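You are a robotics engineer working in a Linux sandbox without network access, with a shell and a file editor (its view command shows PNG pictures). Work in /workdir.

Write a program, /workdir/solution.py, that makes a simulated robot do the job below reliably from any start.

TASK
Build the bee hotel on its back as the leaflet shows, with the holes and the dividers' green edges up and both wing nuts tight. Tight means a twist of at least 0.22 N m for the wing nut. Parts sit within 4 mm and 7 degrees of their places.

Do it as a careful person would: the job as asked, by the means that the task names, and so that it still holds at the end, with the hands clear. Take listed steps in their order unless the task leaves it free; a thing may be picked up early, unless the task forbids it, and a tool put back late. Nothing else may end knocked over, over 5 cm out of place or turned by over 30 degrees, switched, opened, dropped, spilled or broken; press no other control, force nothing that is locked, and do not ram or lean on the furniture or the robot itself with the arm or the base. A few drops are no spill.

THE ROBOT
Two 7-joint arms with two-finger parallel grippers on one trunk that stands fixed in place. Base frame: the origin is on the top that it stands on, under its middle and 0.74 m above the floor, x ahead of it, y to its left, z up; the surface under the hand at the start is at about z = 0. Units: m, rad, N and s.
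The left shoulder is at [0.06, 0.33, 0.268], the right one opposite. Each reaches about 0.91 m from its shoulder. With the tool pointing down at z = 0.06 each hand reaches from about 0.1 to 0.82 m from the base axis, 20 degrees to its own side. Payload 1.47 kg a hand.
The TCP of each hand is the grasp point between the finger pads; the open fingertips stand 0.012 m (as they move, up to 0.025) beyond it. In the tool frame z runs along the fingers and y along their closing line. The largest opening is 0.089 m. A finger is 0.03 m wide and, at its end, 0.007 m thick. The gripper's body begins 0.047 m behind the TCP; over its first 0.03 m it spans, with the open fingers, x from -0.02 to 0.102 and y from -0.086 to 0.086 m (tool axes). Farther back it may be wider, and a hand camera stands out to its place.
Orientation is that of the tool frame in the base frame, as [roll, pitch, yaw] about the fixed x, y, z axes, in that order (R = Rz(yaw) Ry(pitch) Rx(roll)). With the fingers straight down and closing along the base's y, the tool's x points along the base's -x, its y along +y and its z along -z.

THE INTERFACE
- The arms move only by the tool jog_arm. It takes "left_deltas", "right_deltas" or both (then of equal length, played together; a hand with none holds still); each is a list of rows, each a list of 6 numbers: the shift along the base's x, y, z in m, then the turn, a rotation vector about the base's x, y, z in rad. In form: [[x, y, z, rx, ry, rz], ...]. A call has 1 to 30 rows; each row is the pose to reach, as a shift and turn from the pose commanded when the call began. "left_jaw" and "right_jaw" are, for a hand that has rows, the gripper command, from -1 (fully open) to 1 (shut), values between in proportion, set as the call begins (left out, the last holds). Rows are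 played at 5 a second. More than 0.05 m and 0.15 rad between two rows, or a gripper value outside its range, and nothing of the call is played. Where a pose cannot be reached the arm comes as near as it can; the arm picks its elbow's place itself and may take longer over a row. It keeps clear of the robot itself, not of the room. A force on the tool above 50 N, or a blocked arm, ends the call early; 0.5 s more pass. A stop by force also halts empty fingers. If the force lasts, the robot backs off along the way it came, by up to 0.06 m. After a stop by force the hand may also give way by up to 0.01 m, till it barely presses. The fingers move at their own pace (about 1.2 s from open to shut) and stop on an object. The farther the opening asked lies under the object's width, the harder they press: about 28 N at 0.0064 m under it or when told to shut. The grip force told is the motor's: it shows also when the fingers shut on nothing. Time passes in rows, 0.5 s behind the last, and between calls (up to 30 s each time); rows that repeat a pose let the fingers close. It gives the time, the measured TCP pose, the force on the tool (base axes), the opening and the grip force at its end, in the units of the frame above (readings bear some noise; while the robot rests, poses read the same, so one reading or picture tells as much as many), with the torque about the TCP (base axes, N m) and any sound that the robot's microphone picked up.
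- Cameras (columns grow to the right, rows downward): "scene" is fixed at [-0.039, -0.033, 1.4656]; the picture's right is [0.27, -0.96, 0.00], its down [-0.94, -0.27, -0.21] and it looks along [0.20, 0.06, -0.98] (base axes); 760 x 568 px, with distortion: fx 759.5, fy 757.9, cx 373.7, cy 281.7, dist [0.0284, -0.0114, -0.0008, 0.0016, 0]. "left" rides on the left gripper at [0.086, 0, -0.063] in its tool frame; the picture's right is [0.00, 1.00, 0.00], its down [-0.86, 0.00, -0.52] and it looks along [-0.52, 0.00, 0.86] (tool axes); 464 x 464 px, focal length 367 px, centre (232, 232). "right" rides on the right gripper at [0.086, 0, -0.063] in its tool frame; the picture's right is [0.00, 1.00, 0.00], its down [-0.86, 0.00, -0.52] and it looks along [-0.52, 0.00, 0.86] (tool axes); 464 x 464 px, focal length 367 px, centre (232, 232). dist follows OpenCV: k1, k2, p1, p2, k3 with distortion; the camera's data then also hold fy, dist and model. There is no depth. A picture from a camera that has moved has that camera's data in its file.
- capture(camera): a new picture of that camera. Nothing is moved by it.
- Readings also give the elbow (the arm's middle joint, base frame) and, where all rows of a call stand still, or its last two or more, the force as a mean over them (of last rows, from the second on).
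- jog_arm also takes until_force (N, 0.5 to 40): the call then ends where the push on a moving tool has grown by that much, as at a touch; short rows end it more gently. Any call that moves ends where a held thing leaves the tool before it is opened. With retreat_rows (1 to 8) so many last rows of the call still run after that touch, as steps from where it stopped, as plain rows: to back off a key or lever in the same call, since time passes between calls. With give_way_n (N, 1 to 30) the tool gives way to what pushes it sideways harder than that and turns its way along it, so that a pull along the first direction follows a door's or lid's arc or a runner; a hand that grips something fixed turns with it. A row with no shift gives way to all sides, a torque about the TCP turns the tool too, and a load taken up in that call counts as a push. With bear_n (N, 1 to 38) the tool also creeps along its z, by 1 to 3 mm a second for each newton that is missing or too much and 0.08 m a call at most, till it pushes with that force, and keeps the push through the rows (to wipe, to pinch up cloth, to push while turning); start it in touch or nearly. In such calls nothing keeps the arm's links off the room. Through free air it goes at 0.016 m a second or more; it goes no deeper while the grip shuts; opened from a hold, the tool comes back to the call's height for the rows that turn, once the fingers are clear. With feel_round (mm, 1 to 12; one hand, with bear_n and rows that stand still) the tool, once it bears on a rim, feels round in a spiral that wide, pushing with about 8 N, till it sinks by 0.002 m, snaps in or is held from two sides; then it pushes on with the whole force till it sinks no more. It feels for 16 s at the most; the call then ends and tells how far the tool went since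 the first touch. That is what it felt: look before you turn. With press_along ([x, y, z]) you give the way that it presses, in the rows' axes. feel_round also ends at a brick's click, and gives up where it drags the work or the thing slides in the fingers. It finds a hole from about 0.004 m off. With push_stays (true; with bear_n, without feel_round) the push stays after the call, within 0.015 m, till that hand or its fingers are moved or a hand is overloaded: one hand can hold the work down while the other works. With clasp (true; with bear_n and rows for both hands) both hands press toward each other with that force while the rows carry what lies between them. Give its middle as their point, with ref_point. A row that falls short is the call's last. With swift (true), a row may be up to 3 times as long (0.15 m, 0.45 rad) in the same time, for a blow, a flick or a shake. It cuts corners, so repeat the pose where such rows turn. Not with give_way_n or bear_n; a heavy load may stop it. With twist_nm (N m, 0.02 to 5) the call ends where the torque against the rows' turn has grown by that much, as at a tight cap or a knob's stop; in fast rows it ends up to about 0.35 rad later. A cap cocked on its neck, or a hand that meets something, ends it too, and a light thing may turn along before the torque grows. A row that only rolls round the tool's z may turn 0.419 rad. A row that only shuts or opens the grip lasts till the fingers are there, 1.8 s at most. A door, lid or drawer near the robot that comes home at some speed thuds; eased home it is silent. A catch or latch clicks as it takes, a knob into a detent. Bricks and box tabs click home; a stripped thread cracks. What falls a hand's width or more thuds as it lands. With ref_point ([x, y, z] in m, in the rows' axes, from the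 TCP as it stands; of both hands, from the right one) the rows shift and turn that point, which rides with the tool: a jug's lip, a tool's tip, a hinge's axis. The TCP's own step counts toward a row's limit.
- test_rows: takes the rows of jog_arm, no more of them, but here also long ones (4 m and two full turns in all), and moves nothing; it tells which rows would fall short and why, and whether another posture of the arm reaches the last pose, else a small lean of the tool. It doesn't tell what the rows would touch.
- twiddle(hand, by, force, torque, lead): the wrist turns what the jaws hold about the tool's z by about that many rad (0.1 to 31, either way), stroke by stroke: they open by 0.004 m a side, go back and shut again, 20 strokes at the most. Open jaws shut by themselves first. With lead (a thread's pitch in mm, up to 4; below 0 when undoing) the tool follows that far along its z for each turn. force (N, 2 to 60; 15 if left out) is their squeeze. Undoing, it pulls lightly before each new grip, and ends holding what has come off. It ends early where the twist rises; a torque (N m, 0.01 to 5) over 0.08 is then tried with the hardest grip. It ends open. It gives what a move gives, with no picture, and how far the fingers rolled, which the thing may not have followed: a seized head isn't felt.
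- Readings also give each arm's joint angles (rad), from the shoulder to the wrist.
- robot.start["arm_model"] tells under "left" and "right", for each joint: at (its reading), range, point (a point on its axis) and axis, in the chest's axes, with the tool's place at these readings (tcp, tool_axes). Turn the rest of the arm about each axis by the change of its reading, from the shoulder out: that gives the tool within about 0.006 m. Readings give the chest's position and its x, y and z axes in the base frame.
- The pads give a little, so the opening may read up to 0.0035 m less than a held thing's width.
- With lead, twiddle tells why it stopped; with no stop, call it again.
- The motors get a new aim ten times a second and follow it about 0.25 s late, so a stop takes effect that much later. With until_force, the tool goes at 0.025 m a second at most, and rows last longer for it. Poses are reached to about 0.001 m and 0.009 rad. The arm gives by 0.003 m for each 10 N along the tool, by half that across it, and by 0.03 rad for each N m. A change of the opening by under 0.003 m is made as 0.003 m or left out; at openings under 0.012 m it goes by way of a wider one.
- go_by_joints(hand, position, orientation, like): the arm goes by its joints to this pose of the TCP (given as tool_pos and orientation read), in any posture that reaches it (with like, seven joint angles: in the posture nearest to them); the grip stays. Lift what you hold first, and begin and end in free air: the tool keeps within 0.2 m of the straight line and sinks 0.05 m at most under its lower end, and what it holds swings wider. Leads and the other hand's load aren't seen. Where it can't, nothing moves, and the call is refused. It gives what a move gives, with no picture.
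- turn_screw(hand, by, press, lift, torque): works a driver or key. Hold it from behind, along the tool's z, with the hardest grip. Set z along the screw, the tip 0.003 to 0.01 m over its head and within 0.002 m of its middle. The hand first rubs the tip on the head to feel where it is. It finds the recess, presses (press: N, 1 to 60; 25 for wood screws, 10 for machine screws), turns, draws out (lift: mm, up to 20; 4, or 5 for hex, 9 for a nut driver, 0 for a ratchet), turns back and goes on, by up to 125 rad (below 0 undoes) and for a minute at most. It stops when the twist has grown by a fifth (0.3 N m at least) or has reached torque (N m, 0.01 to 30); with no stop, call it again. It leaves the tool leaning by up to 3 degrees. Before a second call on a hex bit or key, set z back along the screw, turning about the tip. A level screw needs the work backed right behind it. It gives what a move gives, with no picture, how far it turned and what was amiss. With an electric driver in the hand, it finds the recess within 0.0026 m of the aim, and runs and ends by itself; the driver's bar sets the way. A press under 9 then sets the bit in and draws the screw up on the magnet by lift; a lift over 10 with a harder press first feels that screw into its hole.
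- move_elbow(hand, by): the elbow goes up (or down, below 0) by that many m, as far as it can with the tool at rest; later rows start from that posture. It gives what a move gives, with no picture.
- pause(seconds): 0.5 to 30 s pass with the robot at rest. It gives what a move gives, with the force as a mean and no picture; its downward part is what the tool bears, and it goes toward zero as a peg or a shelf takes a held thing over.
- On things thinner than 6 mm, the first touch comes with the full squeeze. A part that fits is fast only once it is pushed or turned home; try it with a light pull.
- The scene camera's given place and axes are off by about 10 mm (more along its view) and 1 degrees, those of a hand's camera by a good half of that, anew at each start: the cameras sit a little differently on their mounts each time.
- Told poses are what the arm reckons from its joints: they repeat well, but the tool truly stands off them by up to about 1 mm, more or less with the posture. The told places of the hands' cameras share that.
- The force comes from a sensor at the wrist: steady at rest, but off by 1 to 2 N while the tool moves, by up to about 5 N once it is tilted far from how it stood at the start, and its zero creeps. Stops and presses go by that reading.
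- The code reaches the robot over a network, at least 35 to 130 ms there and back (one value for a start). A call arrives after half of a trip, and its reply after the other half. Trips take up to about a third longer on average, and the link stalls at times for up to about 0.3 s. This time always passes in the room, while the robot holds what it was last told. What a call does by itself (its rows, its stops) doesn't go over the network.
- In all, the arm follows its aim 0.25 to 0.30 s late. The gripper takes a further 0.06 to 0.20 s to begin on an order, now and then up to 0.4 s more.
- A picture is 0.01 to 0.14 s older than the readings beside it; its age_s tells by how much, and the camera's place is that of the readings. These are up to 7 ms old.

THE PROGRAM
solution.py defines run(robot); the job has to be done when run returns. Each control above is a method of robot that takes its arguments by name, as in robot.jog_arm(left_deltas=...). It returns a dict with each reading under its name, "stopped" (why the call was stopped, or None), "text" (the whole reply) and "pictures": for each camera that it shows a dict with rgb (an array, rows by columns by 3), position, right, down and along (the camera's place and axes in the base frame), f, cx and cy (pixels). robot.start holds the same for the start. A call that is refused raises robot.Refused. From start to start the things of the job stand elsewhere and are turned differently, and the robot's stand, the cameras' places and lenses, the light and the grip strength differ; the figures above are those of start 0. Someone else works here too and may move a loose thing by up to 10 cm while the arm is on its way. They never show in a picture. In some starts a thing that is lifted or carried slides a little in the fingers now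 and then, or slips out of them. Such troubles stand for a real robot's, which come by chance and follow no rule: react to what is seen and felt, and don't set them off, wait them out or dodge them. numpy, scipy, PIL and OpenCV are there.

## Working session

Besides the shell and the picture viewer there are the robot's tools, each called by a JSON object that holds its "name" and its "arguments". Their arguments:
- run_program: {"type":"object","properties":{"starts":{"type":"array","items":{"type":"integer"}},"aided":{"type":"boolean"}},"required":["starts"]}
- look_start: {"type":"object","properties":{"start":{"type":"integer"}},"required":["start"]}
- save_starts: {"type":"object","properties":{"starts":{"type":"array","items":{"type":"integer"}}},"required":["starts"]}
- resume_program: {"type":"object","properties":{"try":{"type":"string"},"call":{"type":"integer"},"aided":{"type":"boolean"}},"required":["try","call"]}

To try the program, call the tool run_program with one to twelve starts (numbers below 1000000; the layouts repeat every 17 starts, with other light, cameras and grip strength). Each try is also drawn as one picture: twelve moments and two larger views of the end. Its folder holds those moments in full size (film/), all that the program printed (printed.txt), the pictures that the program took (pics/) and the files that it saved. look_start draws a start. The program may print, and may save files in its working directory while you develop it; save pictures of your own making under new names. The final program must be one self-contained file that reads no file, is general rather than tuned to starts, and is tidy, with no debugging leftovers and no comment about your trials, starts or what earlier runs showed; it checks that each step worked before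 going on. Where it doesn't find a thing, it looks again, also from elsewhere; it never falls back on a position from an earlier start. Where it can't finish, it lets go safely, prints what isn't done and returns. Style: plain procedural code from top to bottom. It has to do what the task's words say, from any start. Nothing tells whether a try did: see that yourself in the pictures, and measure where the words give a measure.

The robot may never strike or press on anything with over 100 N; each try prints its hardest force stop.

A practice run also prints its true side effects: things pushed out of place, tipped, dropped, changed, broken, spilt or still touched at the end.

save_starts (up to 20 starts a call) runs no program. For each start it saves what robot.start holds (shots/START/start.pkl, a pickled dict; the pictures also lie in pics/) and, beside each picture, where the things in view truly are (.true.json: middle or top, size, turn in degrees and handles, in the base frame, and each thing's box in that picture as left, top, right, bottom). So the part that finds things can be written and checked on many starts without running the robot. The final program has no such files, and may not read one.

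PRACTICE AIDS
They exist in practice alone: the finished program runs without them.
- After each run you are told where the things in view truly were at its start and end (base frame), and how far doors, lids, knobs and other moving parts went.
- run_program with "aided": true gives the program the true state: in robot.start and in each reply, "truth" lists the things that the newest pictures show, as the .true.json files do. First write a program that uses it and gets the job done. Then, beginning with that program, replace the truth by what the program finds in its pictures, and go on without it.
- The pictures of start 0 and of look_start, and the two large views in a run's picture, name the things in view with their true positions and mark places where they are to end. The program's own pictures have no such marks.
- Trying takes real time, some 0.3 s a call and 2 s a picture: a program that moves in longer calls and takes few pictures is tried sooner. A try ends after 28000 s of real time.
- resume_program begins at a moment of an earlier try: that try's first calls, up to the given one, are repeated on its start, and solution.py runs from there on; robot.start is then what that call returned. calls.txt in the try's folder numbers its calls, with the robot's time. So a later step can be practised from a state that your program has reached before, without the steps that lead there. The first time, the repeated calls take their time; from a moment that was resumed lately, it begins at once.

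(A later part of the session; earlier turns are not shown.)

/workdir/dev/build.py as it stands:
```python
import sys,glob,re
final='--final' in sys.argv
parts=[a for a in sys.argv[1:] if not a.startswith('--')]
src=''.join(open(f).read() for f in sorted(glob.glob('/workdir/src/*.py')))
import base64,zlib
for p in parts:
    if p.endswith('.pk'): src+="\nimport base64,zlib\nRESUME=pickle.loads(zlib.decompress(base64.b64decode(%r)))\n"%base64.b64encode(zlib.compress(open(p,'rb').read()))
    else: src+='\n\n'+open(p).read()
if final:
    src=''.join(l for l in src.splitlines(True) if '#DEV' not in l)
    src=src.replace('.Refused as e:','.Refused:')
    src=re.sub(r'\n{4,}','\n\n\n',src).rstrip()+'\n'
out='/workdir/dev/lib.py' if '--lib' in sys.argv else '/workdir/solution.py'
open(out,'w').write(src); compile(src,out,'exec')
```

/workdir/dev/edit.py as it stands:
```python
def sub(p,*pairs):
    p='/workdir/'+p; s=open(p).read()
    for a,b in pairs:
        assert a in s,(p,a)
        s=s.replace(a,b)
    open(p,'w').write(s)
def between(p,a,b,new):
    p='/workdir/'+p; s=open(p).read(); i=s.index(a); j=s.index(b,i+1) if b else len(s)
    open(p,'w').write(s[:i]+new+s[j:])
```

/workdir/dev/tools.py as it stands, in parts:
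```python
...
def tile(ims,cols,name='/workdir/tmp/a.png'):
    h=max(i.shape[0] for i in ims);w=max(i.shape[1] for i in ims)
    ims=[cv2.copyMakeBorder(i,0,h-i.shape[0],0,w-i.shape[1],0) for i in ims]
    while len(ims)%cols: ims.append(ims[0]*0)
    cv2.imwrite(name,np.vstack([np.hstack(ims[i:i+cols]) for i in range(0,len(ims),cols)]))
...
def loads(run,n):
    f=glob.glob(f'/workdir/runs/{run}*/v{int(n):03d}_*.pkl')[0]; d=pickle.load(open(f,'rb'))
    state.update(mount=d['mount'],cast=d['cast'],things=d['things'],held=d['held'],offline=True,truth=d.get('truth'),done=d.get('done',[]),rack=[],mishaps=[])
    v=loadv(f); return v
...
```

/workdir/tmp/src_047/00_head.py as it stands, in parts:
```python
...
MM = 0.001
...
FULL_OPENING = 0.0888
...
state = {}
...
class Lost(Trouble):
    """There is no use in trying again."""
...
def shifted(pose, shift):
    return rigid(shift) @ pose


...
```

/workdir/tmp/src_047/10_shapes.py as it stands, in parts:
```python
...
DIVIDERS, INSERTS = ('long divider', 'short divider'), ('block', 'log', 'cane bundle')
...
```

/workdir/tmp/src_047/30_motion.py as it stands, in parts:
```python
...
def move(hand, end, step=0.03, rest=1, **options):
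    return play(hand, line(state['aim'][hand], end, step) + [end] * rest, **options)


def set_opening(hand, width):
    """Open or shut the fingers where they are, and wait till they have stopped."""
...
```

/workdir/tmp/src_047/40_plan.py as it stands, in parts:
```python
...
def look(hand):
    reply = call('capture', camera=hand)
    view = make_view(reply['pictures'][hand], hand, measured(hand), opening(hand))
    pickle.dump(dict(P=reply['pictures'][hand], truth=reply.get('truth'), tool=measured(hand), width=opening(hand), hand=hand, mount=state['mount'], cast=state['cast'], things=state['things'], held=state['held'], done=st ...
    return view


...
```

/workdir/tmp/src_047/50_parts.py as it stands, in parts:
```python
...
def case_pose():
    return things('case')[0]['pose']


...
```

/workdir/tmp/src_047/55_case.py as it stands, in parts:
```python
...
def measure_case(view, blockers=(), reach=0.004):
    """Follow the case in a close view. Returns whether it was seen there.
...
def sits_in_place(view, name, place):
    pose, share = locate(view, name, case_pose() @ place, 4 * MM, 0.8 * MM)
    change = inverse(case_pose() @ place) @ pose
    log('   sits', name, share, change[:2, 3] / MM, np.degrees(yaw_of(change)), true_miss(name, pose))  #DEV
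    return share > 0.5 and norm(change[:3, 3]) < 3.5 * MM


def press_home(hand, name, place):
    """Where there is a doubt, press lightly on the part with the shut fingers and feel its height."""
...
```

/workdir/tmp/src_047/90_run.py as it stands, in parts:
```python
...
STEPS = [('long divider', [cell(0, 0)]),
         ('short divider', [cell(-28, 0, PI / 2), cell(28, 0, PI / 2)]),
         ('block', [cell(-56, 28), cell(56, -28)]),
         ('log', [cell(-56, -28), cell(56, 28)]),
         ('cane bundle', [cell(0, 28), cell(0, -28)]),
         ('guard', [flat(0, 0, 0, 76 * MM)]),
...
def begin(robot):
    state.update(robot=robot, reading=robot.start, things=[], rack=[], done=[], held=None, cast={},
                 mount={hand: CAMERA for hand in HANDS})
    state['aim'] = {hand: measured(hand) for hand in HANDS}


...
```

```bash
cd /workdir; cat src/55_case.py
```

```text
# ---------------------------------------------------------------- putting into the case

TRIES = [(0, 0), (0, 0), (1.3, 0), (-1.3, 0), (0, 0), (0, 1), (0, -1), (2.6, 0), (-2.6, 0)]


def measure_case(view, blockers=(), reach=0.004):
    """Follow the case in a close view. Returns whether it was seen there.
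    While its inside shows, its height is fitted too, which keeps an error in the camera's height out of its place."""
    shape = FILLED_CASE if state['done'] else EMPTY_CASE
    case = things('case')[0]
    blockers = list(blockers) + [solid for name, place in state['done']
                                 for solid in placed(KINDS[name]['bulk'], case['pose'] @ place)]
    pose, share = fit_pose(view, shape, case['pose'], (0, 1, 5), blockers)
    guess = search_pose(view, shape, case['pose'], {0: (reach, MM), 1: (reach, MM), 5: (5 * reach, 0.01)}, blockers)
    other, other_share = fit_pose(view, shape, guess, (0, 1, 5), blockers)
    if other_share > share + 0.05:
        pose, share = other, other_share
    if all(name != 'guard' for name, _ in state['done']):
        pose, share = fit_pose(view, EMPTY_CASE, pose, (0, 1, 2, 5), blockers, (4, 3, 2, 2))
        pose = at_height(pose, 0)
    change = inverse(case['pose']) @ pose  #DEV
    log('   case', share, change[:2, 3] / MM, np.degrees(yaw_of(change)), true_miss('case', pose))  #DEV
    if share > 0.5:
        case['pose'] = pose
    return share > 0.5


def find_case_again(hand):
    """Look for the case as a whole with this hand, which is empty."""
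    middle = apply(case_pose(), (0, 0.016, 0.073))
    poses = [facing(middle, 0.38, azimuth(hand, middle) + turn, tilt) for turn, tilt in ((0, 0.3), (1.2, 0.1), (-1.2, 0.1))]
    for view in views_from(hand, poses):
        if note(view, ['case']):
            return
    raise Trouble('the case is not where it was')


def aim_at(hand, place, height):
    """Bring the held part this high above its place in the case, going by new pictures of both.
    Close above the case the guard hides it, so there the first picture has to do."""
    name = state['held']['kind']
    for attempt in range(4):
        check_hold()
        view = look(hand)
        part = check_divider_grip(view) if name in DIVIDERS else measure_grip(view)
        if not (attempt and name == 'guard' or measure_case(view, placed(KINDS[name]['bulk'], part), 0.008)):
            return False
        wanted = shifted(case_pose() @ place, (0, 0, height)) @ inverse(state['held']['grip'])
        goal = wanted @ inverse(view['tool']) @ state['aim'][hand]
        change = inverse(state['aim'][hand]) @ goal
        if move(hand, goal, step=0.005, until_force=6):
            move(hand, shifted(state['aim'][hand], (0, 0, 0.02)))
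            break
        log('   aimed', (measured(hand) - goal)[:3, 3] / MM, state['reading'][hand + '_joint angles'][5])  #DEV
        if norm(change[:3, 3]) < 0.012 and norm(turn_of(change)) < 0.03 and norm((measured(hand) - wanted)[:3, 3]) < 1.5 * MM:
            return True
    raise Trouble('the %s cannot be brought over its place' % name)


def place_options(hand, places, entry):
    """Each way round of each place, with the cost of the hand's pose there."""
    held, options = state['held'], []
    period = KINDS[held['kind']]['period']
    tall = [solid for solid in FILLED_CASE['solids'] if solid[-2, 3] < -0.076]
    solids = obstacles(things('case')[0]) + placed(tall, case_pose())
    points = hand_points(held['width'] + 0.012)
    for place in places:
        for turn in np.arange(0, 2 * PI - 0.01, period):
            turned = place @ flat(0, 0, turn)
            pose = case_pose() @ turned @ inverse(held['grip'])
            if held['kind'] in INSERTS:
                pose = shifted(pose, (0, 0, RIM + 1.5 * MM - apply(pose, hand_points(held['width']))[:, 2].min()))
            hover = shifted(case_pose() @ turned, (0, 0, entry + 0.04)) @ inverse(held['grip'])
            room = clearance(line(hover, pose, 0.012), points, solids)
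            if room > 1 * MM:
                options.append((crowding(room) + awkwardness(hand, pose), hand, [hover, pose], (place, turned)))
    return options


def is_fast(hand, free):
    """Try the held part with a light pull. One that is fast keeps the hand from rising or hangs the case's weight
    on it; free is the force that was read in free air."""
    level = at_height(state['aim'][hand], measured(hand)[2, 3])
    for lift in np.array([1.8, 3, 4.5, 6.5]) * MM:
        move(hand, shifted(level, (0, 0, lift)), step=MM, rest=2)
        log('   pull', lift / MM, (measured(hand) - level)[2, 3] / MM, force(hand) - free, opening(hand))  #DEV
        if lift - (measured(hand) - level)[2, 3] > 1.6 * MM or (free - force(hand))[2] > 2.5:
            move(hand, level)
            return True
    return False


def put_in(hand, places):
    """Lower the held part into one of these places and let go. Returns the place and whether it went all the way.
    A part that sticks on the way is let go as well, since pulling it out would lift the case."""
    name = state['held']['kind']
    for _ in range(3):
        entry = (STUD_TOP - 6 * MM if name == 'guard' else RIM) - places[0][2, 3]
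        option = go_to_best(place_options(hand, places, entry))
        if option is None:
            raise Trouble('the place of the %s cannot be reached' % name)
        place, turned = option[3]
        x, y = TRIES[state['misses'] % len(TRIES)]
        log('put', name, 'cost', option[0], place[:2, 3], x, y, state['reading'][hand + '_joint angles'])  #DEV
        if not aim_at(hand, turned @ flat(x * MM, y * MM, 0), entry + 5 * MM):
            find_case_again(OTHER[hand])
            continue
        start, free = state['aim'][hand], force(hand)
        depth = entry + 5 * MM
        if name in INSERTS:
            depth = apply(start, hand_points(opening(hand)))[:, 2].min() - RIM - 1.5 * MM
        end = shifted(start, (0, 0, -depth - (0 if name in INSERTS else 1.5 * MM)))
        stopped = descend(hand, end, [(depth - 12 * MM, 1.5 * MM), (6 * MM, 4 * MM), (0, 1.5 * MM)], 5)
        short = measured(hand)[2, 3] - (start[2, 3] - depth)
        log('   down: short by', short / MM, 'force', force(hand))  #DEV
        check_hold()
        entered = short < depth - 6 * MM and stopped != 'fell short'
        if short < (48 if name in DIVIDERS else 3.5) * MM or entered and is_fast(hand, free):
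            let_go(hand)
            return place, short < 2.5 * MM
        state['misses'] += 1
        move(hand, shifted(start, (0, 0, 0.01)), step=0.012)
    raise Trouble('the %s does not go into its place' % name)


def sits_in_place(view, name, place):
    pose, share = locate(view, name, case_pose() @ place, 4 * MM, 0.8 * MM)
    change = inverse(case_pose() @ place) @ pose
    log('   sits', name, share, change[:2, 3] / MM, np.degrees(yaw_of(change)), true_miss(name, pose))  #DEV
    return share > 0.5 and norm(change[:3, 3]) < 3.5 * MM


def press_home(hand, name, place):
    """Where there is a doubt, press lightly on the part with the shut fingers and feel its height."""
    tops = apply(case_pose() @ place, [(x, 0, KINDS[name]['height'] + fingertip(0))
                                       for x in ((0,) if name in INSERTS else (0.045, -0.045))])
    options = []
    for turn in np.arange(4) * PI / 2:
        poses = [tool_pose(top, yaw_of(case_pose()) + turn) for top in tops]
        options.append((awkwardness(hand, poses[0]), hand, [shifted(poses[0], (0, 0, 0.08))] + poses, None))
    option = go_to_best(options)
    if option is None:
        raise Lost('the %s cannot be checked in its place' % name)
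    set_opening(hand, 0)
    heights = []
    for pose in 3 * option[2][1:]:
        move(hand, at_height(pose, state['aim'][hand][2, 3]))
        descend(hand, shifted(pose, (0, 0, -8 * MM)), [(0.065, 0.01), (0, 0.002)], 8)
        heights.append((measured(hand) - pose)[2, 3])
        log('   NOTE pressed', heights[-1] / MM)  #DEV
        move(hand, shifted(pose, (0, 0, 0.06)))
        if len(heights) >= len(tops) and max(heights[-len(tops):]) < 3.5 * MM:
            break
    else:
        raise Lost('the %s is stuck above its place' % name)
    set_opening(hand, FULL_OPENING)
    if heights[-1] < -6 * MM:
        raise Trouble('the %s is not in its place' % name)


def dropped_into(name, places):
    """Look whether a part that was lost above the case has dropped into one of its places, and press it home.
    Returns that place, or None."""
    near = state['last seen']
    if near is None or norm((near - case_pose()[:3, 3])[:2]) > 0.11:
        return None
    middle = apply(case_pose(), (0, 0, RIM))
    hand = min(HANDS, key=lambda hand: abs(state['aim'][hand][1, 3]))
    poses = [facing(middle, 0.3, azimuth(hand, middle) + turn, tilt) for turn, tilt in ((0, 0.3), (1.2, 0.1), (-1.2, 0.1))]
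    for view in views_from(hand, poses):
        for place in places:
            for height in (0, 0.015, 0.03, 0.045):
                home = shifted(case_pose() @ place, (0, 0, height))
                for _, _, pose in recognise(view, name, home[:3, 3], 0.008, home[2, 3]):
                    if abs(wrap(yaw_of(inverse(home) @ pose), KINDS[name]['period'])) < 0.1 or name in INSERTS:
                        press_home(hand, name, place)
                        return place
    return None


def fit_part(name, places):
    """Fetch a part of this kind, put it in one of the places and see that it sits there."""
    place = dropped_into(name, places)
    if place is not None:
        return place
    hand = fetch(name, places)
    place, home = put_in(hand, places)
    view = look(hand)
    measure_case(view, placed(KINDS[name]['bulk'], case_pose() @ place))
    if not (sits_in_place(view, name, place) and home):
        press_home(hand, name, place)
    return place
```

```bash
cd /workdir/dev; ls ../runs/049_start103 | grep "^v3[2-7]"; python3 tools.py 049_start103 3 1.0 329 348 354; cp ../tmp/a.png ../tmp/b.png; sed -n '1,140p' ../src/10_shapes.py | grep -n "def guard_shape" -A22; grep -n "STUD\|RIM =" ../src/10_shapes.py | head; grep -n "def case_shape" -A32 ../src/10_shapes.py
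```

```text
v321_right.pkl
v323_right.pkl
v329_right.pkl
v335_left.pkl
v338_left.pkl
v340_left.pkl
v346_left.pkl
v348_left.pkl
v354_left.pkl
132:def guard_shape():
133-    solids = [box(-115, 115, -10, 10, 5, 17.5)]
134-    lines = loop(BAR, 19.5) + loop(FRAME, 5.5) + loop(WINDOW, 5.5)
135-    for s in (1, -1):
136-        solids += [box(-91, 91, s * 54, s * 65, 0, 5.5), box(s * 81.5, s * 91, -65, 65, 0, 5.5)]
137-        lines += 2 * loop(circle(s * 104, 0, 4.7, 12), 18)
138-    return make_shape(solids, lines)
139-
140-
62:RIM, FLOOR, STUD_X, STUD_TOP = 74 * MM, 8 * MM, 104 * MM, 105 * MM
65:def case_shape(inner_edges):
66-    """The case on its back. Its origin is on the table under the middle of the cells; y points to the roof."""
67-    rim = rectangle(-92.9, 92.9, -64.7, 64.7)
68-    solids = [box(-92.9, 92.9, 53, 64.7, 0, 74.4), box(-92.9, 92.9, -64.7, -53, 0, 74.4),
69-              prism([(-93, 65), (93, 65), (0, 117)], 0, 70.4)]
70-    lines = loop(rim, 74.4) + loop([(92.9, 57), rim[1], rim[0], (-92.9, 57)], 0)[:3] + uprights(rim[:2], 3, 71)
71-    lines += loop(circle(0, 87.5, 8.8, 20), 70.4)
72-    for s in (1, -1):
73-        post = rectangle(s * 92.9, s * 114.9, -13.9, 13.9)
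74-        roof = [(0, 127.5), (s * 110.2, 65.8), (s * 105.8, 57.8), (0, 117)]
75-        solids += [box(s * 81, s * 92.9, -64.7, 64.7, 0, 74.4), prism(post, 0, 80.2), prism(roof, 0, 82.1),
76-                   prism(circle(s * 104, 0, 3.3, 8), 0, 104.4)]
77-        lines += loop(post, 80.2) + uprights(post[1:3], 3, 77) + loop(circle(s * 104, 0, 3.3, 10), 104.4)
78-        lines += loop(roof, 82.1)[:3] + loop(roof, 0)[:2] + uprights(roof[1:3], 3, 80)
79-        lines.append(((s * 5, 114.2, 70.4), (s * 85, 69.4, 70.4)))
80-        if inner_edges:
81-            lines += [((a, s * 53, 73.8), (b, s * 53, 73.8)) for a, b in ((-77, -34), (-22, 22), (34, 77))]
82-            lines += [((s * 81.1, a, 73.8), (s * 81.1, b, 73.8)) for a, b in ((-49, -6), (6, 49))]
83-            lines += uprights([(s * 81.1, 4.1), (s * 81.1, -4.1)] + [(x, s * 53) for x in (-32, -23.7, 23.7, 32)], 20, 68)
84-    return make_shape(solids, lines)
85-
86-
87-def fingers_shape(width):
88-    """The lower and the far edge of each finger pad, in the tool's frame."""
89-    tip = fingertip(width) / MM - 0.9
90-    return make_shape([], [edge for y in (width / 2 / MM, -width / 2 / MM) for edge in
91-                           (((-11, y, tip), (11, y, tip)), ((-14.5, y, tip - 3), (-14.5, y, tip - 17)))], 1.0)
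92-
93-
94-def divider_shape(strips):
95-    """The green strips on top; their short ends count several times."""
96-    outlines = [loop(rectangle(a, b, -3.05, 3.05), 66) for a, b in strips]
97-    return make_shape([], [edge for outline in outlines for edge in outline[0::2] + 4 * outline[1::2]], 1.5)
```

View /workdir/tmp/a.png

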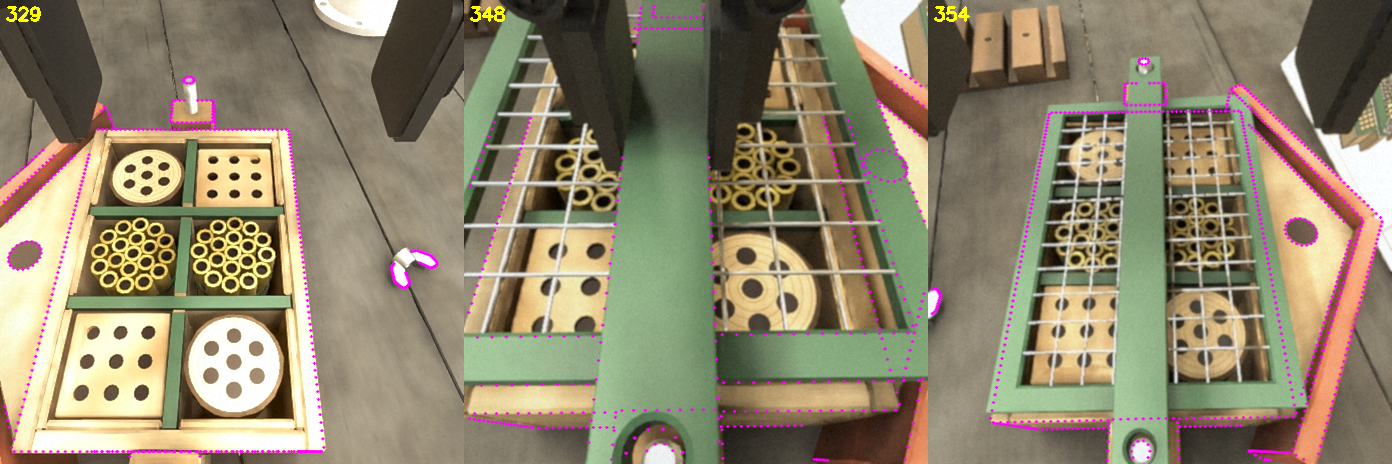

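View /workdir/runs/049_start103/film.png

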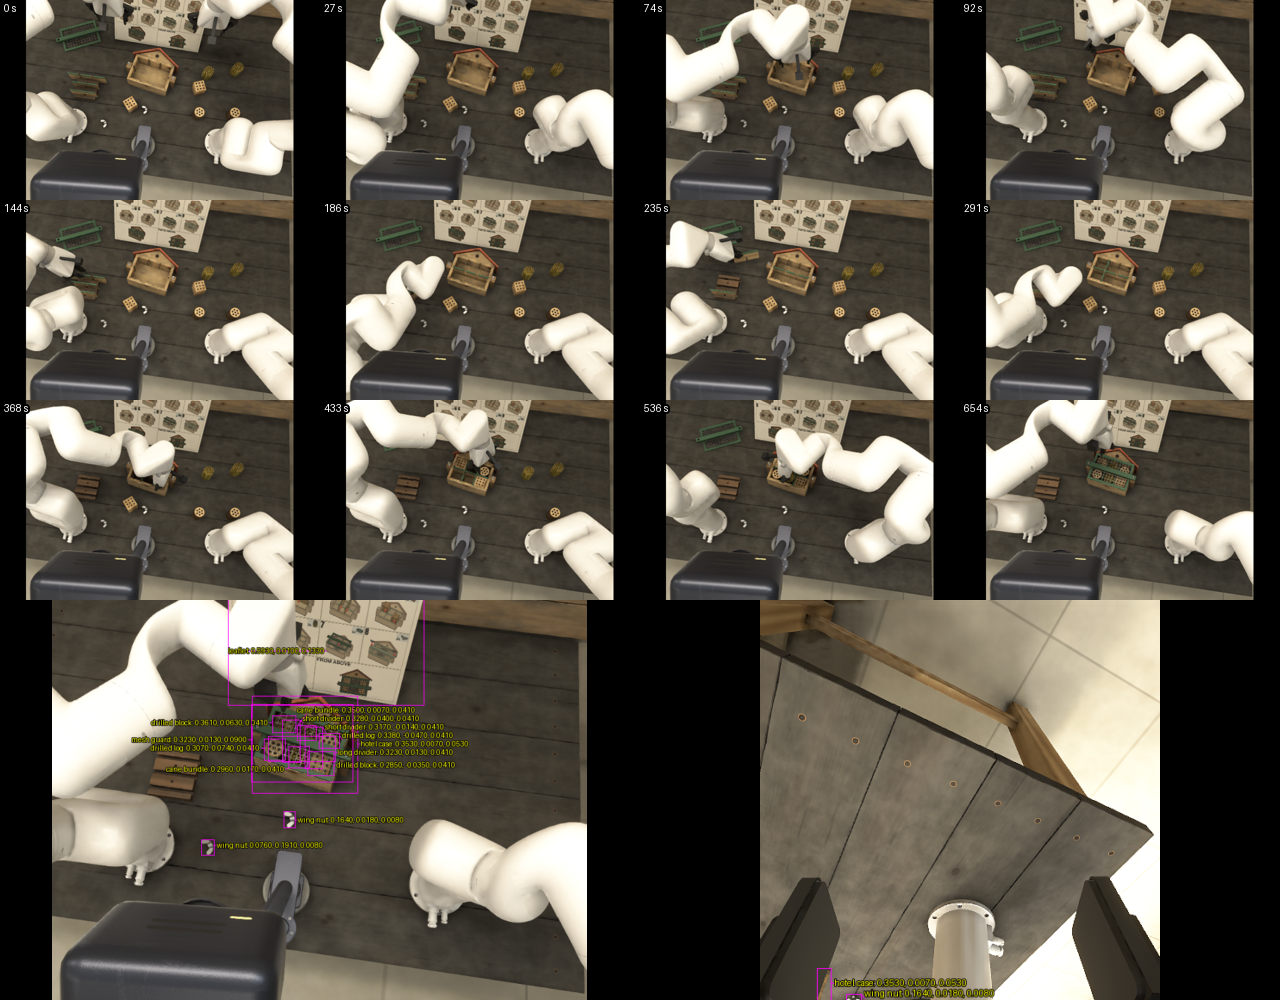

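```bash
cd /workdir/dev; cat > t.py <<'EOF'
from tools import *
v=loads('049_start103',354)
im=np.ascontiguousarray(v['rgb'][::-1,::-1,::-1])
a=cv2.resize(im[60:180,250:370],None,fx=5,fy=5,interpolation=cv2.INTER_CUBIC)
b=cv2.resize(im[344:464,300:420],None,fx=5,fy=5,interpolation=cv2.INTER_CUBIC)
tile([a,b],2)
EOF
python3 t.py; cd ../runs; for r in 04[3-9]_*; do grep -A12 "put guard" $r/log.txt 2>/dev/null | grep "down:\|sits guard" | awk '{printf "%s ", ($3=="down:")? $6 : $5" "$6" "$7" "$8}'; echo; done | awk 'NF' | sort -n | awk '{print $1,$2,$3,$4,$5}' | column -c 200
```

```text
bash: column: command not found
```

View /workdir/tmp/a.png

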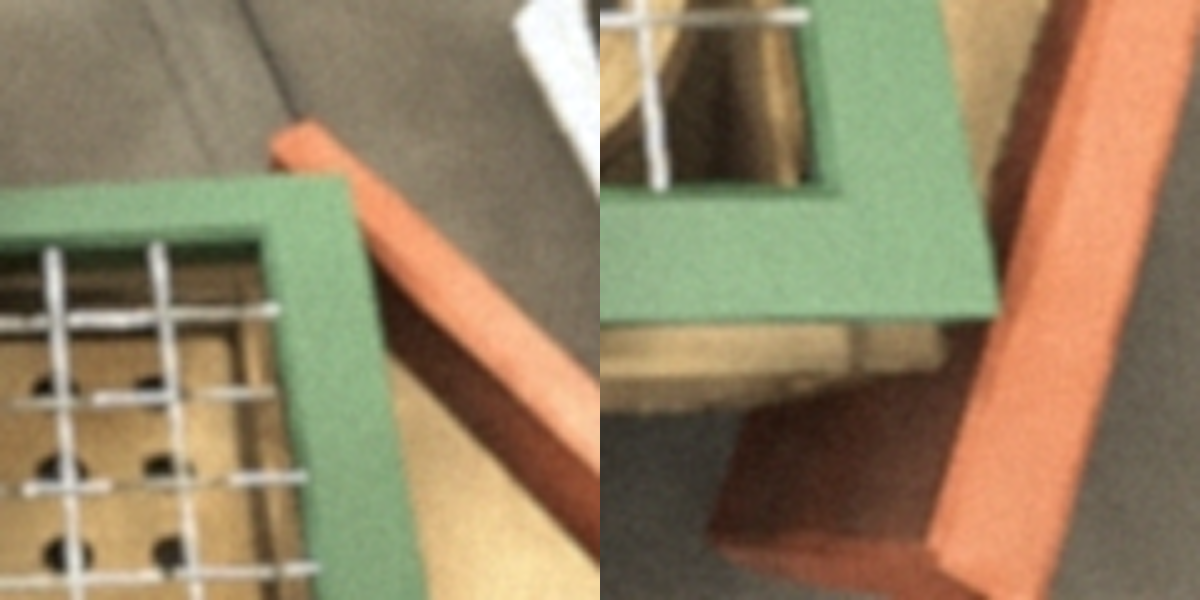

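```bash
cd /workdir/runs; for r in 04[3-9]_*; do grep -A12 "put guard" $r/log.txt 2>/dev/null | grep "down:" | awk '{printf "%.1f ", $6}'; done; echo; grep -h "sits guard" 04[3-9]_*/log.txt | sed 's/.*sits guard//; s/TRUE.*tilt/tilt/' | tr -d '[]' | awk '{printf "(%.1f %.1f t%s) ", $2,$3,$6}'; echo; grep -c "pressed" 04[3-9]_*/log.txt | grep -v ":0"; cat ../src/60_nuts.py
```

```text
-0.2 1.0 0.9 -0.1 -0.6 -0.0 1.1 0.6 -0.9 0.5 -0.8 -0.9 -0.2 -0.2 -1.0 -0.2 -0.0 -0.7 0.1 0.9 -1.2 -1.1 -0.8 -0.2 -0.4 -0.1 2.4 0.2 -0.4 -0.2 -0.9 0.1 -0.1 -0.1 0.1 
(-0.5 0.0 t0) (0.2 -0.1 t0) (0.6 1.0 t0) (0.9 0.3 t0) (0.3 0.9 t0) (0.0 0.8 t0) (0.5 -0.3 t0) (0.7 -0.2 t0) (-2.1 -0.8 t0) (-0.6 0.8 t0) (0.0 -0.3 t0) (0.1 0.5 t0) (-0.2 0.2 t0) (0.8 0.3 t0) (0.4 0.0 t0) (0.3 0.8 t0) (0.0 0.4 t0) (-0.2 0.2 t0) (-0.3 0.6 t0) (0.7 0.8 t0) (1.6 -1.0 t0) (0.3 -0.5 t0) (0.3 -0.7 t0) (-0.4 -0.4 t0) (-0.1 0.8 t0) (0.5 0.7 t0) (-1.5 -0.2 t4) (1.0 0.0 t0) (0.6 0.6 t0) (-0.3 -0.1 t0) (-0.5 -0.2 t0) (0.7 -0.3 t0) (-0.1 1.1 t0) (0.2 0.6 t0) (-0.5 -0.6 t0) 
046_start81/log.txt:2
046_start82/log.txt:2
049_start103/log.txt:6
049_start104/log.txt:2
# ---------------------------------------------------------------- the wing nuts

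PITCH, NUT_SEAT, TIGHT = 1.25 * MM, 96 * MM, 0.34


def twist(hand, angle, step, **options):
    """Turn clockwise about the fingers' axis, sinking with the thread; a turn back keeps the height."""
    start, count = state['aim'][hand], int(np.ceil(abs(angle) / step))
    turns = np.arange(1, count + 1) * angle / count
    return play(hand, [start @ rigid((0, 0, max(0, turn) * PITCH / (2 * PI)), (0, 0, turn)) for turn in turns], **options)


def torque(hand):
    return state['reading'][hand + '_moment'][2]


def start_nut(hand, stud):
    """Set the held nut on the stud and turn it till the thread has it. Returns the nut's pose."""
    for _ in range(4):
        options = []
        for turn in np.arange(12) * PI / 6:
            place = stud @ flat(0, 0, turn)
            pose = case_pose() @ place @ inverse(state['held']['grip'])
            facing_case = -np.sign(stud[0, 3]) * np.cos(yaw_of(pose) - yaw_of(case_pose()))
            cost = awkwardness(hand, pose) + awkwardness(hand, pose @ flat(0, 0, PI / 2)) - 1.5 * facing_case
            options.append((cost, hand, [shifted(pose, (0, 0, 0.04)), pose, pose @ flat(0, 0, PI / 2)], place))
        option = go_to_best(options)
        if option is None:
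            raise Trouble('the stud cannot be reached')
        log('nut on', stud[0, 3], 'cost', option[0])  #DEV
        if not (aim_at(hand, option[3], 0.02) and aim_at(hand, option[3], 6 * MM)):
            find_case_again(OTHER[hand])
            continue
        above, free = state['aim'][hand], force(hand)
        descend(hand, shifted(above, (0, 0, -10 * MM)), [(0, 0.7 * MM)], 3)
        log('   touch', (measured(hand) - above)[:3, 3] / MM, force(hand) - free)  #DEV
        touch = shifted(above, (0, 0, measured(hand)[2, 3] - above[2, 3]))
        move(hand, shifted(touch, (0, 0, -0.7 * MM)))
        twist(hand, PI / 2, 0.12, twist_nm=0.12)
        log('   first turn', (measured(hand) - above)[:3, 3] / MM, force(hand) - free, torque(hand), opening(hand))  #DEV
        if is_fast(hand, free):
            nut = state['aim'][hand] @ state['held']['grip']
            set_opening(hand, 0.05)
            state['held'] = None
            return flat(*nut[:2, 3], yaw_of(nut), nut[2, 3])
        move(hand, shifted(state['aim'][hand], (0, 0, 0.02)), step=0.01)
        check_hold()
        slid = (touch @ state['held']['grip'])[2, 3] - STUD_TOP
        state['held']['grip'] = shifted(state['held']['grip'], (0, 0, max(slid, -MM)))
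    raise Trouble('the wing nut does not catch the thread')


def over_wings(nut, heading):
    return tool_pose(apply(nut, (0, 0, 13 * MM + fingertip(3 * MM))), heading)


def stroke_start(hand, nut):
    """The wrist's roll from which half a turn is free of the robot and of all else."""
    level, roll = over_wings(nut, yaw_of(state['aim'][hand])), present_roll(hand)
    solids, points = obstacles(things('case')[0]), hand_points(0.05)
    for first in PI / 2 + np.array([0, 0.4, -0.4, 0.8, -0.8, 1.1, -1.1]):
        rolls = np.r_[np.linspace(roll, first + 0.1, 8), np.linspace(first + 0.1, first - PI - 0.1, 14)]
        poses = [level @ flat(0, 0, roll - other) for other in rolls]
        if clearance(poses, points, solids) > 5 * MM and in_reach(hand, poses):
            return first
    raise Trouble('the hand has no room to turn the wing nut')


def wing_grip(hand, nut, first):
    """Turn the open fingers back to both sides of the wings, as near to the given roll as may be, and shut them."""
    heading, most = yaw_of(state['aim'][hand]), first + 0.08 - present_roll(hand)
    back = most - (heading + most - yaw_of(nut)) % PI
    turns = np.linspace(0, back, int(abs(back) / 0.4) + 2)
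    if play(hand, [over_wings(nut, heading + turn) for turn in turns]):
        raise Trouble('the hand cannot turn back over the wing nut')
    if not 1.5 * MM < set_opening(hand, 0) < 7 * MM:
        raise Trouble('the wings of the nut are not between the fingers')


def tighten(hand, slack):
    """Turn on in small steps till three readings in a row show the wanted twist. Returns their mean."""
    readings = []
    while len(readings) < 3 or (np.mean(readings[-3:]) <= TIGHT and len(readings) < 22):
        play(hand, [state['aim'][hand] @ flat(0, 0, 0.025)] * 2)
        readings.append(torque(hand) - slack)
    log('      proof', np.round(readings, 2).tolist())  #DEV
    return np.mean(readings[-3:])


def screw_down(hand, nut):
    """Turn the nut down in half turns till it takes the wanted twist."""
    first = stroke_start(hand, nut['pose'])
    log('   strokes from', first)  #DEV
    for _ in range(22):
        slack = torque(hand)
        wing_grip(hand, nut['pose'], first)
        start, angle = state['aim'][hand], max(0.1, present_roll(hand) - first + PI)
        stopped = twist(hand, angle, 0.27, twist_nm=0.13)
        log('   stroke', round(angle, 2), 'z', nut['pose'][2, 3] / MM, force(hand), torque(hand) - slack, slack, opening(hand), state['reading'][hand + '_joint angles'][6], true_miss('standing nut', nut['pose']))  #DEV
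        reached = tighten(hand, slack) if stopped or torque(hand) - slack > 0.12 else 0
        turn = (yaw_of(start) - yaw_of(measured(hand)) + 1) % (2 * PI) - 1
        nut['pose'] = nut['pose'] @ flat(0, 0, -turn, max(-turn * PITCH / (2 * PI), NUT_SEAT - MM - nut['pose'][2, 3]))
        set_opening(hand, 0.05)
        if reached > TIGHT:
            return
    raise Trouble('the wing nut does not get tight')


def back_to_nut(nut):
    """Look at a nut that was left on its stud and bring the open fingers round it. Returns the hand."""
    options = []
    for hand in HANDS:
        for roll in (0, 1.2, -1.2):
            pose = over_wings(nut['pose'], azimuth(hand, nut['pose'][:3, 3]) + roll)
            failures = sum(hand == other for other in nut['hands'])
            options.append((awkwardness(hand, pose) + failures, hand, [shifted(pose, (0, 0, 0.06)), pose], None))
    option = go_to_best(options)
    if option is None:
        raise Trouble('the wing nut on its stud cannot be reached')
    hand = option[1]
    nut['hands'].append(hand)
    set_opening(hand, FULL_OPENING)
    view = look(hand)
    measure_case(view, reach=0.015)
    stud = at_height(case_pose() @ nut['stud'], nut['pose'][2, 3])
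    found = recognise(view, 'standing nut', stud[:3, 3], 0.01, stud[2, 3])
    if not found:
        state['started'] = None
        raise Trouble('the wing nut is not on its stud')
    log('   back to nut', found[0][0], (found[0][2] - stud)[:3, 3] / MM, true_miss('standing nut', found[0][2]))  #DEV
    nut['pose'] = flat(*stud[:2, 3], yaw_of(found[0][2]), stud[2, 3])
    set_opening(hand, 0.05)
    if descend(hand, over_wings(nut['pose'], yaw_of(state['aim'][hand])), [(0, 0.004)], 5):
        raise Trouble('the fingers met something on their way to the wing nut')
    return hand


def fit_nut(studs):
    """Fetch a wing nut, set it on one of the studs and screw it tight; after a mishap go on with the same nut."""
    if state['started']:
        hand = back_to_nut(state['started'])
    else:
        hand = fetch('standing nut', studs)
        stud = min(studs, key=lambda stud: abs(radius(hand, (case_pose() @ stud)[:3, 3]) - 0.45))
        state['started'] = {'stud': stud, 'pose': start_nut(hand, stud), 'hands': [hand]}
    nut = state['started']
    screw_down(hand, nut)
    look(hand)  #DEV
    log('tight at', nut['pose'][2, 3] / MM, true_miss('standing nut', nut['pose']))  #DEV
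    move(hand, shifted(state['aim'][hand], (0, 0, 0.06)), width=FULL_OPENING)
    if nut['pose'][2, 3] > NUT_SEAT + 4 * MM:
        raise Lost('a wing nut is tight before it has reached the guard')
    measure_case(look(hand), reach=0.015)
    return nut['stud']
```

```bash
cd /workdir/runs; for r in 04[6-9]_*; do grep -A12 "put .* divider" $r/log.txt 2>/dev/null | grep "down:" | awk '{printf "%.1f ", $6}'; done; echo; grep -B3 "pressed" 046_start8[12]/log.txt | cut -c1-150
```

```text
-0.1 -0.7 -0.4 -1.2 -0.6 -0.3 -0.0 -0.2 -0.6 -0.3 -1.1 -0.3 -0.4 0.2 -0.2 -0.2 -0.6 -0.4 0.5 -0.1 -0.3 -0.2 68.3 32.0 -1.1 -0.1 32.4 -0.4 -0.9 -1.2 -0.8 -0.2 -0.5 -0.8 -0.4 -0.1 0.2 -0.2 0.7 -0.3 -0.0 -0.2 0.4 0.1 -0.8 -1.1 -1.0 -1.0 0.4 -0.6 -0.1 0.9 -0.1 -0.8 -1.0 -0.9 0.3 -0.6 -0.9 2.4 0.3 -0.3 -0.9 -0.5 1.6 0.6 -0.3 0.1 -0.2 -0.8 -0.6 -0.7 -0.0 -1.1 -0.0 -0.1 -0.1 -0.4 -0.2 1.1 0.1 -0.4 -0.2 -0.6 -0.3 31.2 -0.6 0.3 -0.5 -0.8 -0.1 -0.4 0.8 -0.1 -0.2 0.7 0.8 -0.5 0.8 -0.6 0.4 -0.3 0.2 -0.7 -0.0 0.7 0.1 -0.1 
046_start81/log.txt-120 201s    case 0.8875 [ 0.0231 -0.2035] 0.0086 TRUE [ 0.2 -0.2  0.5] yaw 0.5 tilt 0
046_start81/log.txt-120 201s    sits short divider 0.9951 [-0.4392  0.4087] -0.0603 TRUE [-0.1 -0.3  0. ] yaw -0.5 tilt 0
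046_start81/log.txt-126 214s    stop: stopped in row 4 (left hand): the force on the tool changed by as much as was asked; the commanded pose now li
046_start81/log.txt:126 214s    NOTE pressed 1.8414
046_start81/log.txt-130 225s    stop: stopped in row 3 (left hand): the force on the tool changed by as much as was asked; the commanded pose now li
046_start81/log.txt:130 225s    NOTE pressed 1.6414
--
046_start82/log.txt-111 191s    case 0.9051 [-0.1028  0.0805] -0.0184 TRUE [-0.4  0.2  0.5] yaw -0.2 tilt 0
046_start82/log.txt-111 191s    sits short divider 0.5278 [ 3.0667 -0.1024] -0.7037 TRUE [ 2.7 -0.7 33. ] yaw 0.5 tilt 0
046_start82/log.txt-117 205s    stop: stopped in row 5 (left hand): the force on the tool changed by as much as was asked; the commanded pose now li
046_start82/log.txt:117 205s    NOTE pressed 1.5414
046_start82/log.txt-121 215s    stop: stopped in row 3 (left hand): the force on the tool changed by as much as was asked; the commanded pose now li
046_start82/log.txt:121 215s    NOTE pressed 1.5414
```

```bash
cd /workdir/dev; cat > e.py <<'EOF'
from edit import *
sub('src/55_case.py',
("""        end = shifted(start, (0, 0, -depth - (0 if name in INSERTS else 1.5 * MM)))
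""","""        end = shifted(start, (0, 0, -depth - (0 if name in INSERTS else 1.5 * MM)))
        if name == 'guard':
            end = off_the_roof(end, MM)
"""),
("return place, short < 2.5 * MM","return place, short < 1.5 * MM"),
("""def put_in(hand, places):""",'''def off_the_roof(pose, distance):
    """The guard's corners pass the roof by a hair, and its holes have enough play to let one land on it."""
    return shifted(pose, -distance * case_pose()[:3, 1])


def put_in(hand, places):'''),
("""        move(hand, shifted(pose, (0, 0, 0.06)))
        if len(heights) >= len(tops) and max(heights[-len(tops):]) < 3.5 * MM:
            break
    else:
        raise Lost('the %s is stuck above its place' % name)
    set_opening(hand, FULL_OPENING)
""","""        if name == 'guard' and heights[-1] > 2 * MM:
            move(hand, off_the_roof(state['aim'][hand], 4 * MM), step=0.5 * MM, bear_n=6)
        move(hand, shifted(pose, (0, 0, 0.06)))
        if len(heights) >= len(tops) and max(heights[-len(tops):]) < 2 * MM:
            break
    set_opening(hand, FULL_OPENING)
    if max(heights[-len(tops):]) > 3.5 * MM:
        raise Lost('the %s is stuck above its place' % name)
"""))
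EOF
python3 e.py; cat > presstest.py <<'EOF'
def run(robot):
    begin(robot)
    state.update(RESUME)
    press_home('left', 'guard', STEPS[5][1][0])
    v = look('left')
    measure_case(v)
    sits_in_place(v, 'guard', STEPS[5][1][0])
EOF
cd ..; python3 dev/build.py runs/049_start103/state378.pk dev/presstest.py; tail -5 runs/049_start103/calls.txt | cut -c1-150
```

```text
377 648.6 s jog_arm
378 649.8 s jog_arm
379 651.3 s jog_arm
380 652.9 s jog_arm
381 653.9 s jog_arm
```

{"name": "resume_program", "arguments": {"try": "049_start103", "call": 378, "aided": true}}

```text
start 103: the program ran to its end; ended at 688 s after 17 calls; force stops 0; side effects: none; picture: runs/050_start103/film.png
truly, at the start (base frame, m): hotel case middle [0.353, 0.007, 0.053], turned -101.0 degrees; long divider middle [0.268, 0.3, 0.039], turned -90.0 degrees; short divider middle [0.192, 0.3, 0.039], turned -90.0 degrees; short divider middle [0.23, 0.3, 0.039], turned -90.0 degrees; drilled block middle [0.294, -0.214, 0.033], turned 20.0 degrees; drilled block middle [0.171, 0.084, 0.033], turned 130.0 degrees; drilled log middle [0.173, -0.223, 0.033], turned 126.0 degrees; drilled log middle [0.193, -0.377, 0.033], turned -101.0 degrees; cane bundle middle [0.412, -0.383, 0.033], turned 145.0 degrees; cane bundle middle [0.374, -0.248, 0.033], turned -110.0 degrees; mesh guard middle [0.497, 0.399, 0.01], turned -63.0 degrees; wing nut middle [0.076, 0.191, 0.008], turned -145.0 degrees; wing nut middle [0.164, 0.018, 0.008], turned -158.0 degrees; leaflet middle [0.593, 0.01, 0.133], turned -92.0 degrees
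truly, at the end (base frame, m): hotel case middle [0.353, 0.007, 0.053], turned -101.0 degrees; long divider middle [0.323, 0.013, 0.041], turned -101.0 degrees; short divider middle [0.317, -0.014, 0.041], turned 169.0 degrees; short divider middle [0.328, 0.04, 0.041], turned 169.0 degrees; drilled block middle [0.285, -0.035, 0.041], turned -11.0 degrees; drilled block middle [0.361, 0.063, 0.041], turned 79.0 degrees; drilled log middle [0.338, -0.047, 0.041], turned 84.0 degrees; drilled log middle [0.307, 0.074, 0.041], turned -41.0 degrees; cane bundle middle [0.35, 0.007, 0.041], turned -166.0 degrees; cane bundle middle [0.296, 0.017, 0.041], turned -45.0 degrees; mesh guard middle [0.322, 0.012, 0.086], turned -101.0 degrees; wing nut middle [0.076, 0.191, 0.008], turned -145.0 degrees; wing nut middle [0.164, 0.018, 0.008], turned -158.0 degrees; leaflet middle [0.593, 0.01, 0.133], turned -92.0 degrees
```

```bash
cd /workdir; cat runs/050*/log.txt | cut -c1-170
```

```text
384 662s    stop: stopped in row 4 (left hand): the force on the tool changed by as much as was asked; the commanded pose now li
384 662s    NOTE pressed 2.4414
388 674s    stop: stopped in row 30 (left hand): the force on the tool changed by as much as was asked; the commanded pose now l
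388 674s    NOTE pressed -0.1586
392 685s    stop: stopped in row 3 (left hand): the force on the tool changed by as much as was asked; the commanded pose now li
392 685s    NOTE pressed -0.1586
395 688s    case 0.4502 [ 0.2409 -0.571 ] -0.1237 TRUE [ 1.  -0.1  0.5] yaw 0.1 tilt 0
395 688s    sits guard 0.7563 [ 0.3789 -0.2914] -0.0253 TRUE [ 0.2 -0.9  0. ] yaw 0.0 tilt 0
```

```bash
cd /workdir; python3 dev/build.py; cp -r src tmp/src_050
```

```text
(no output)
```

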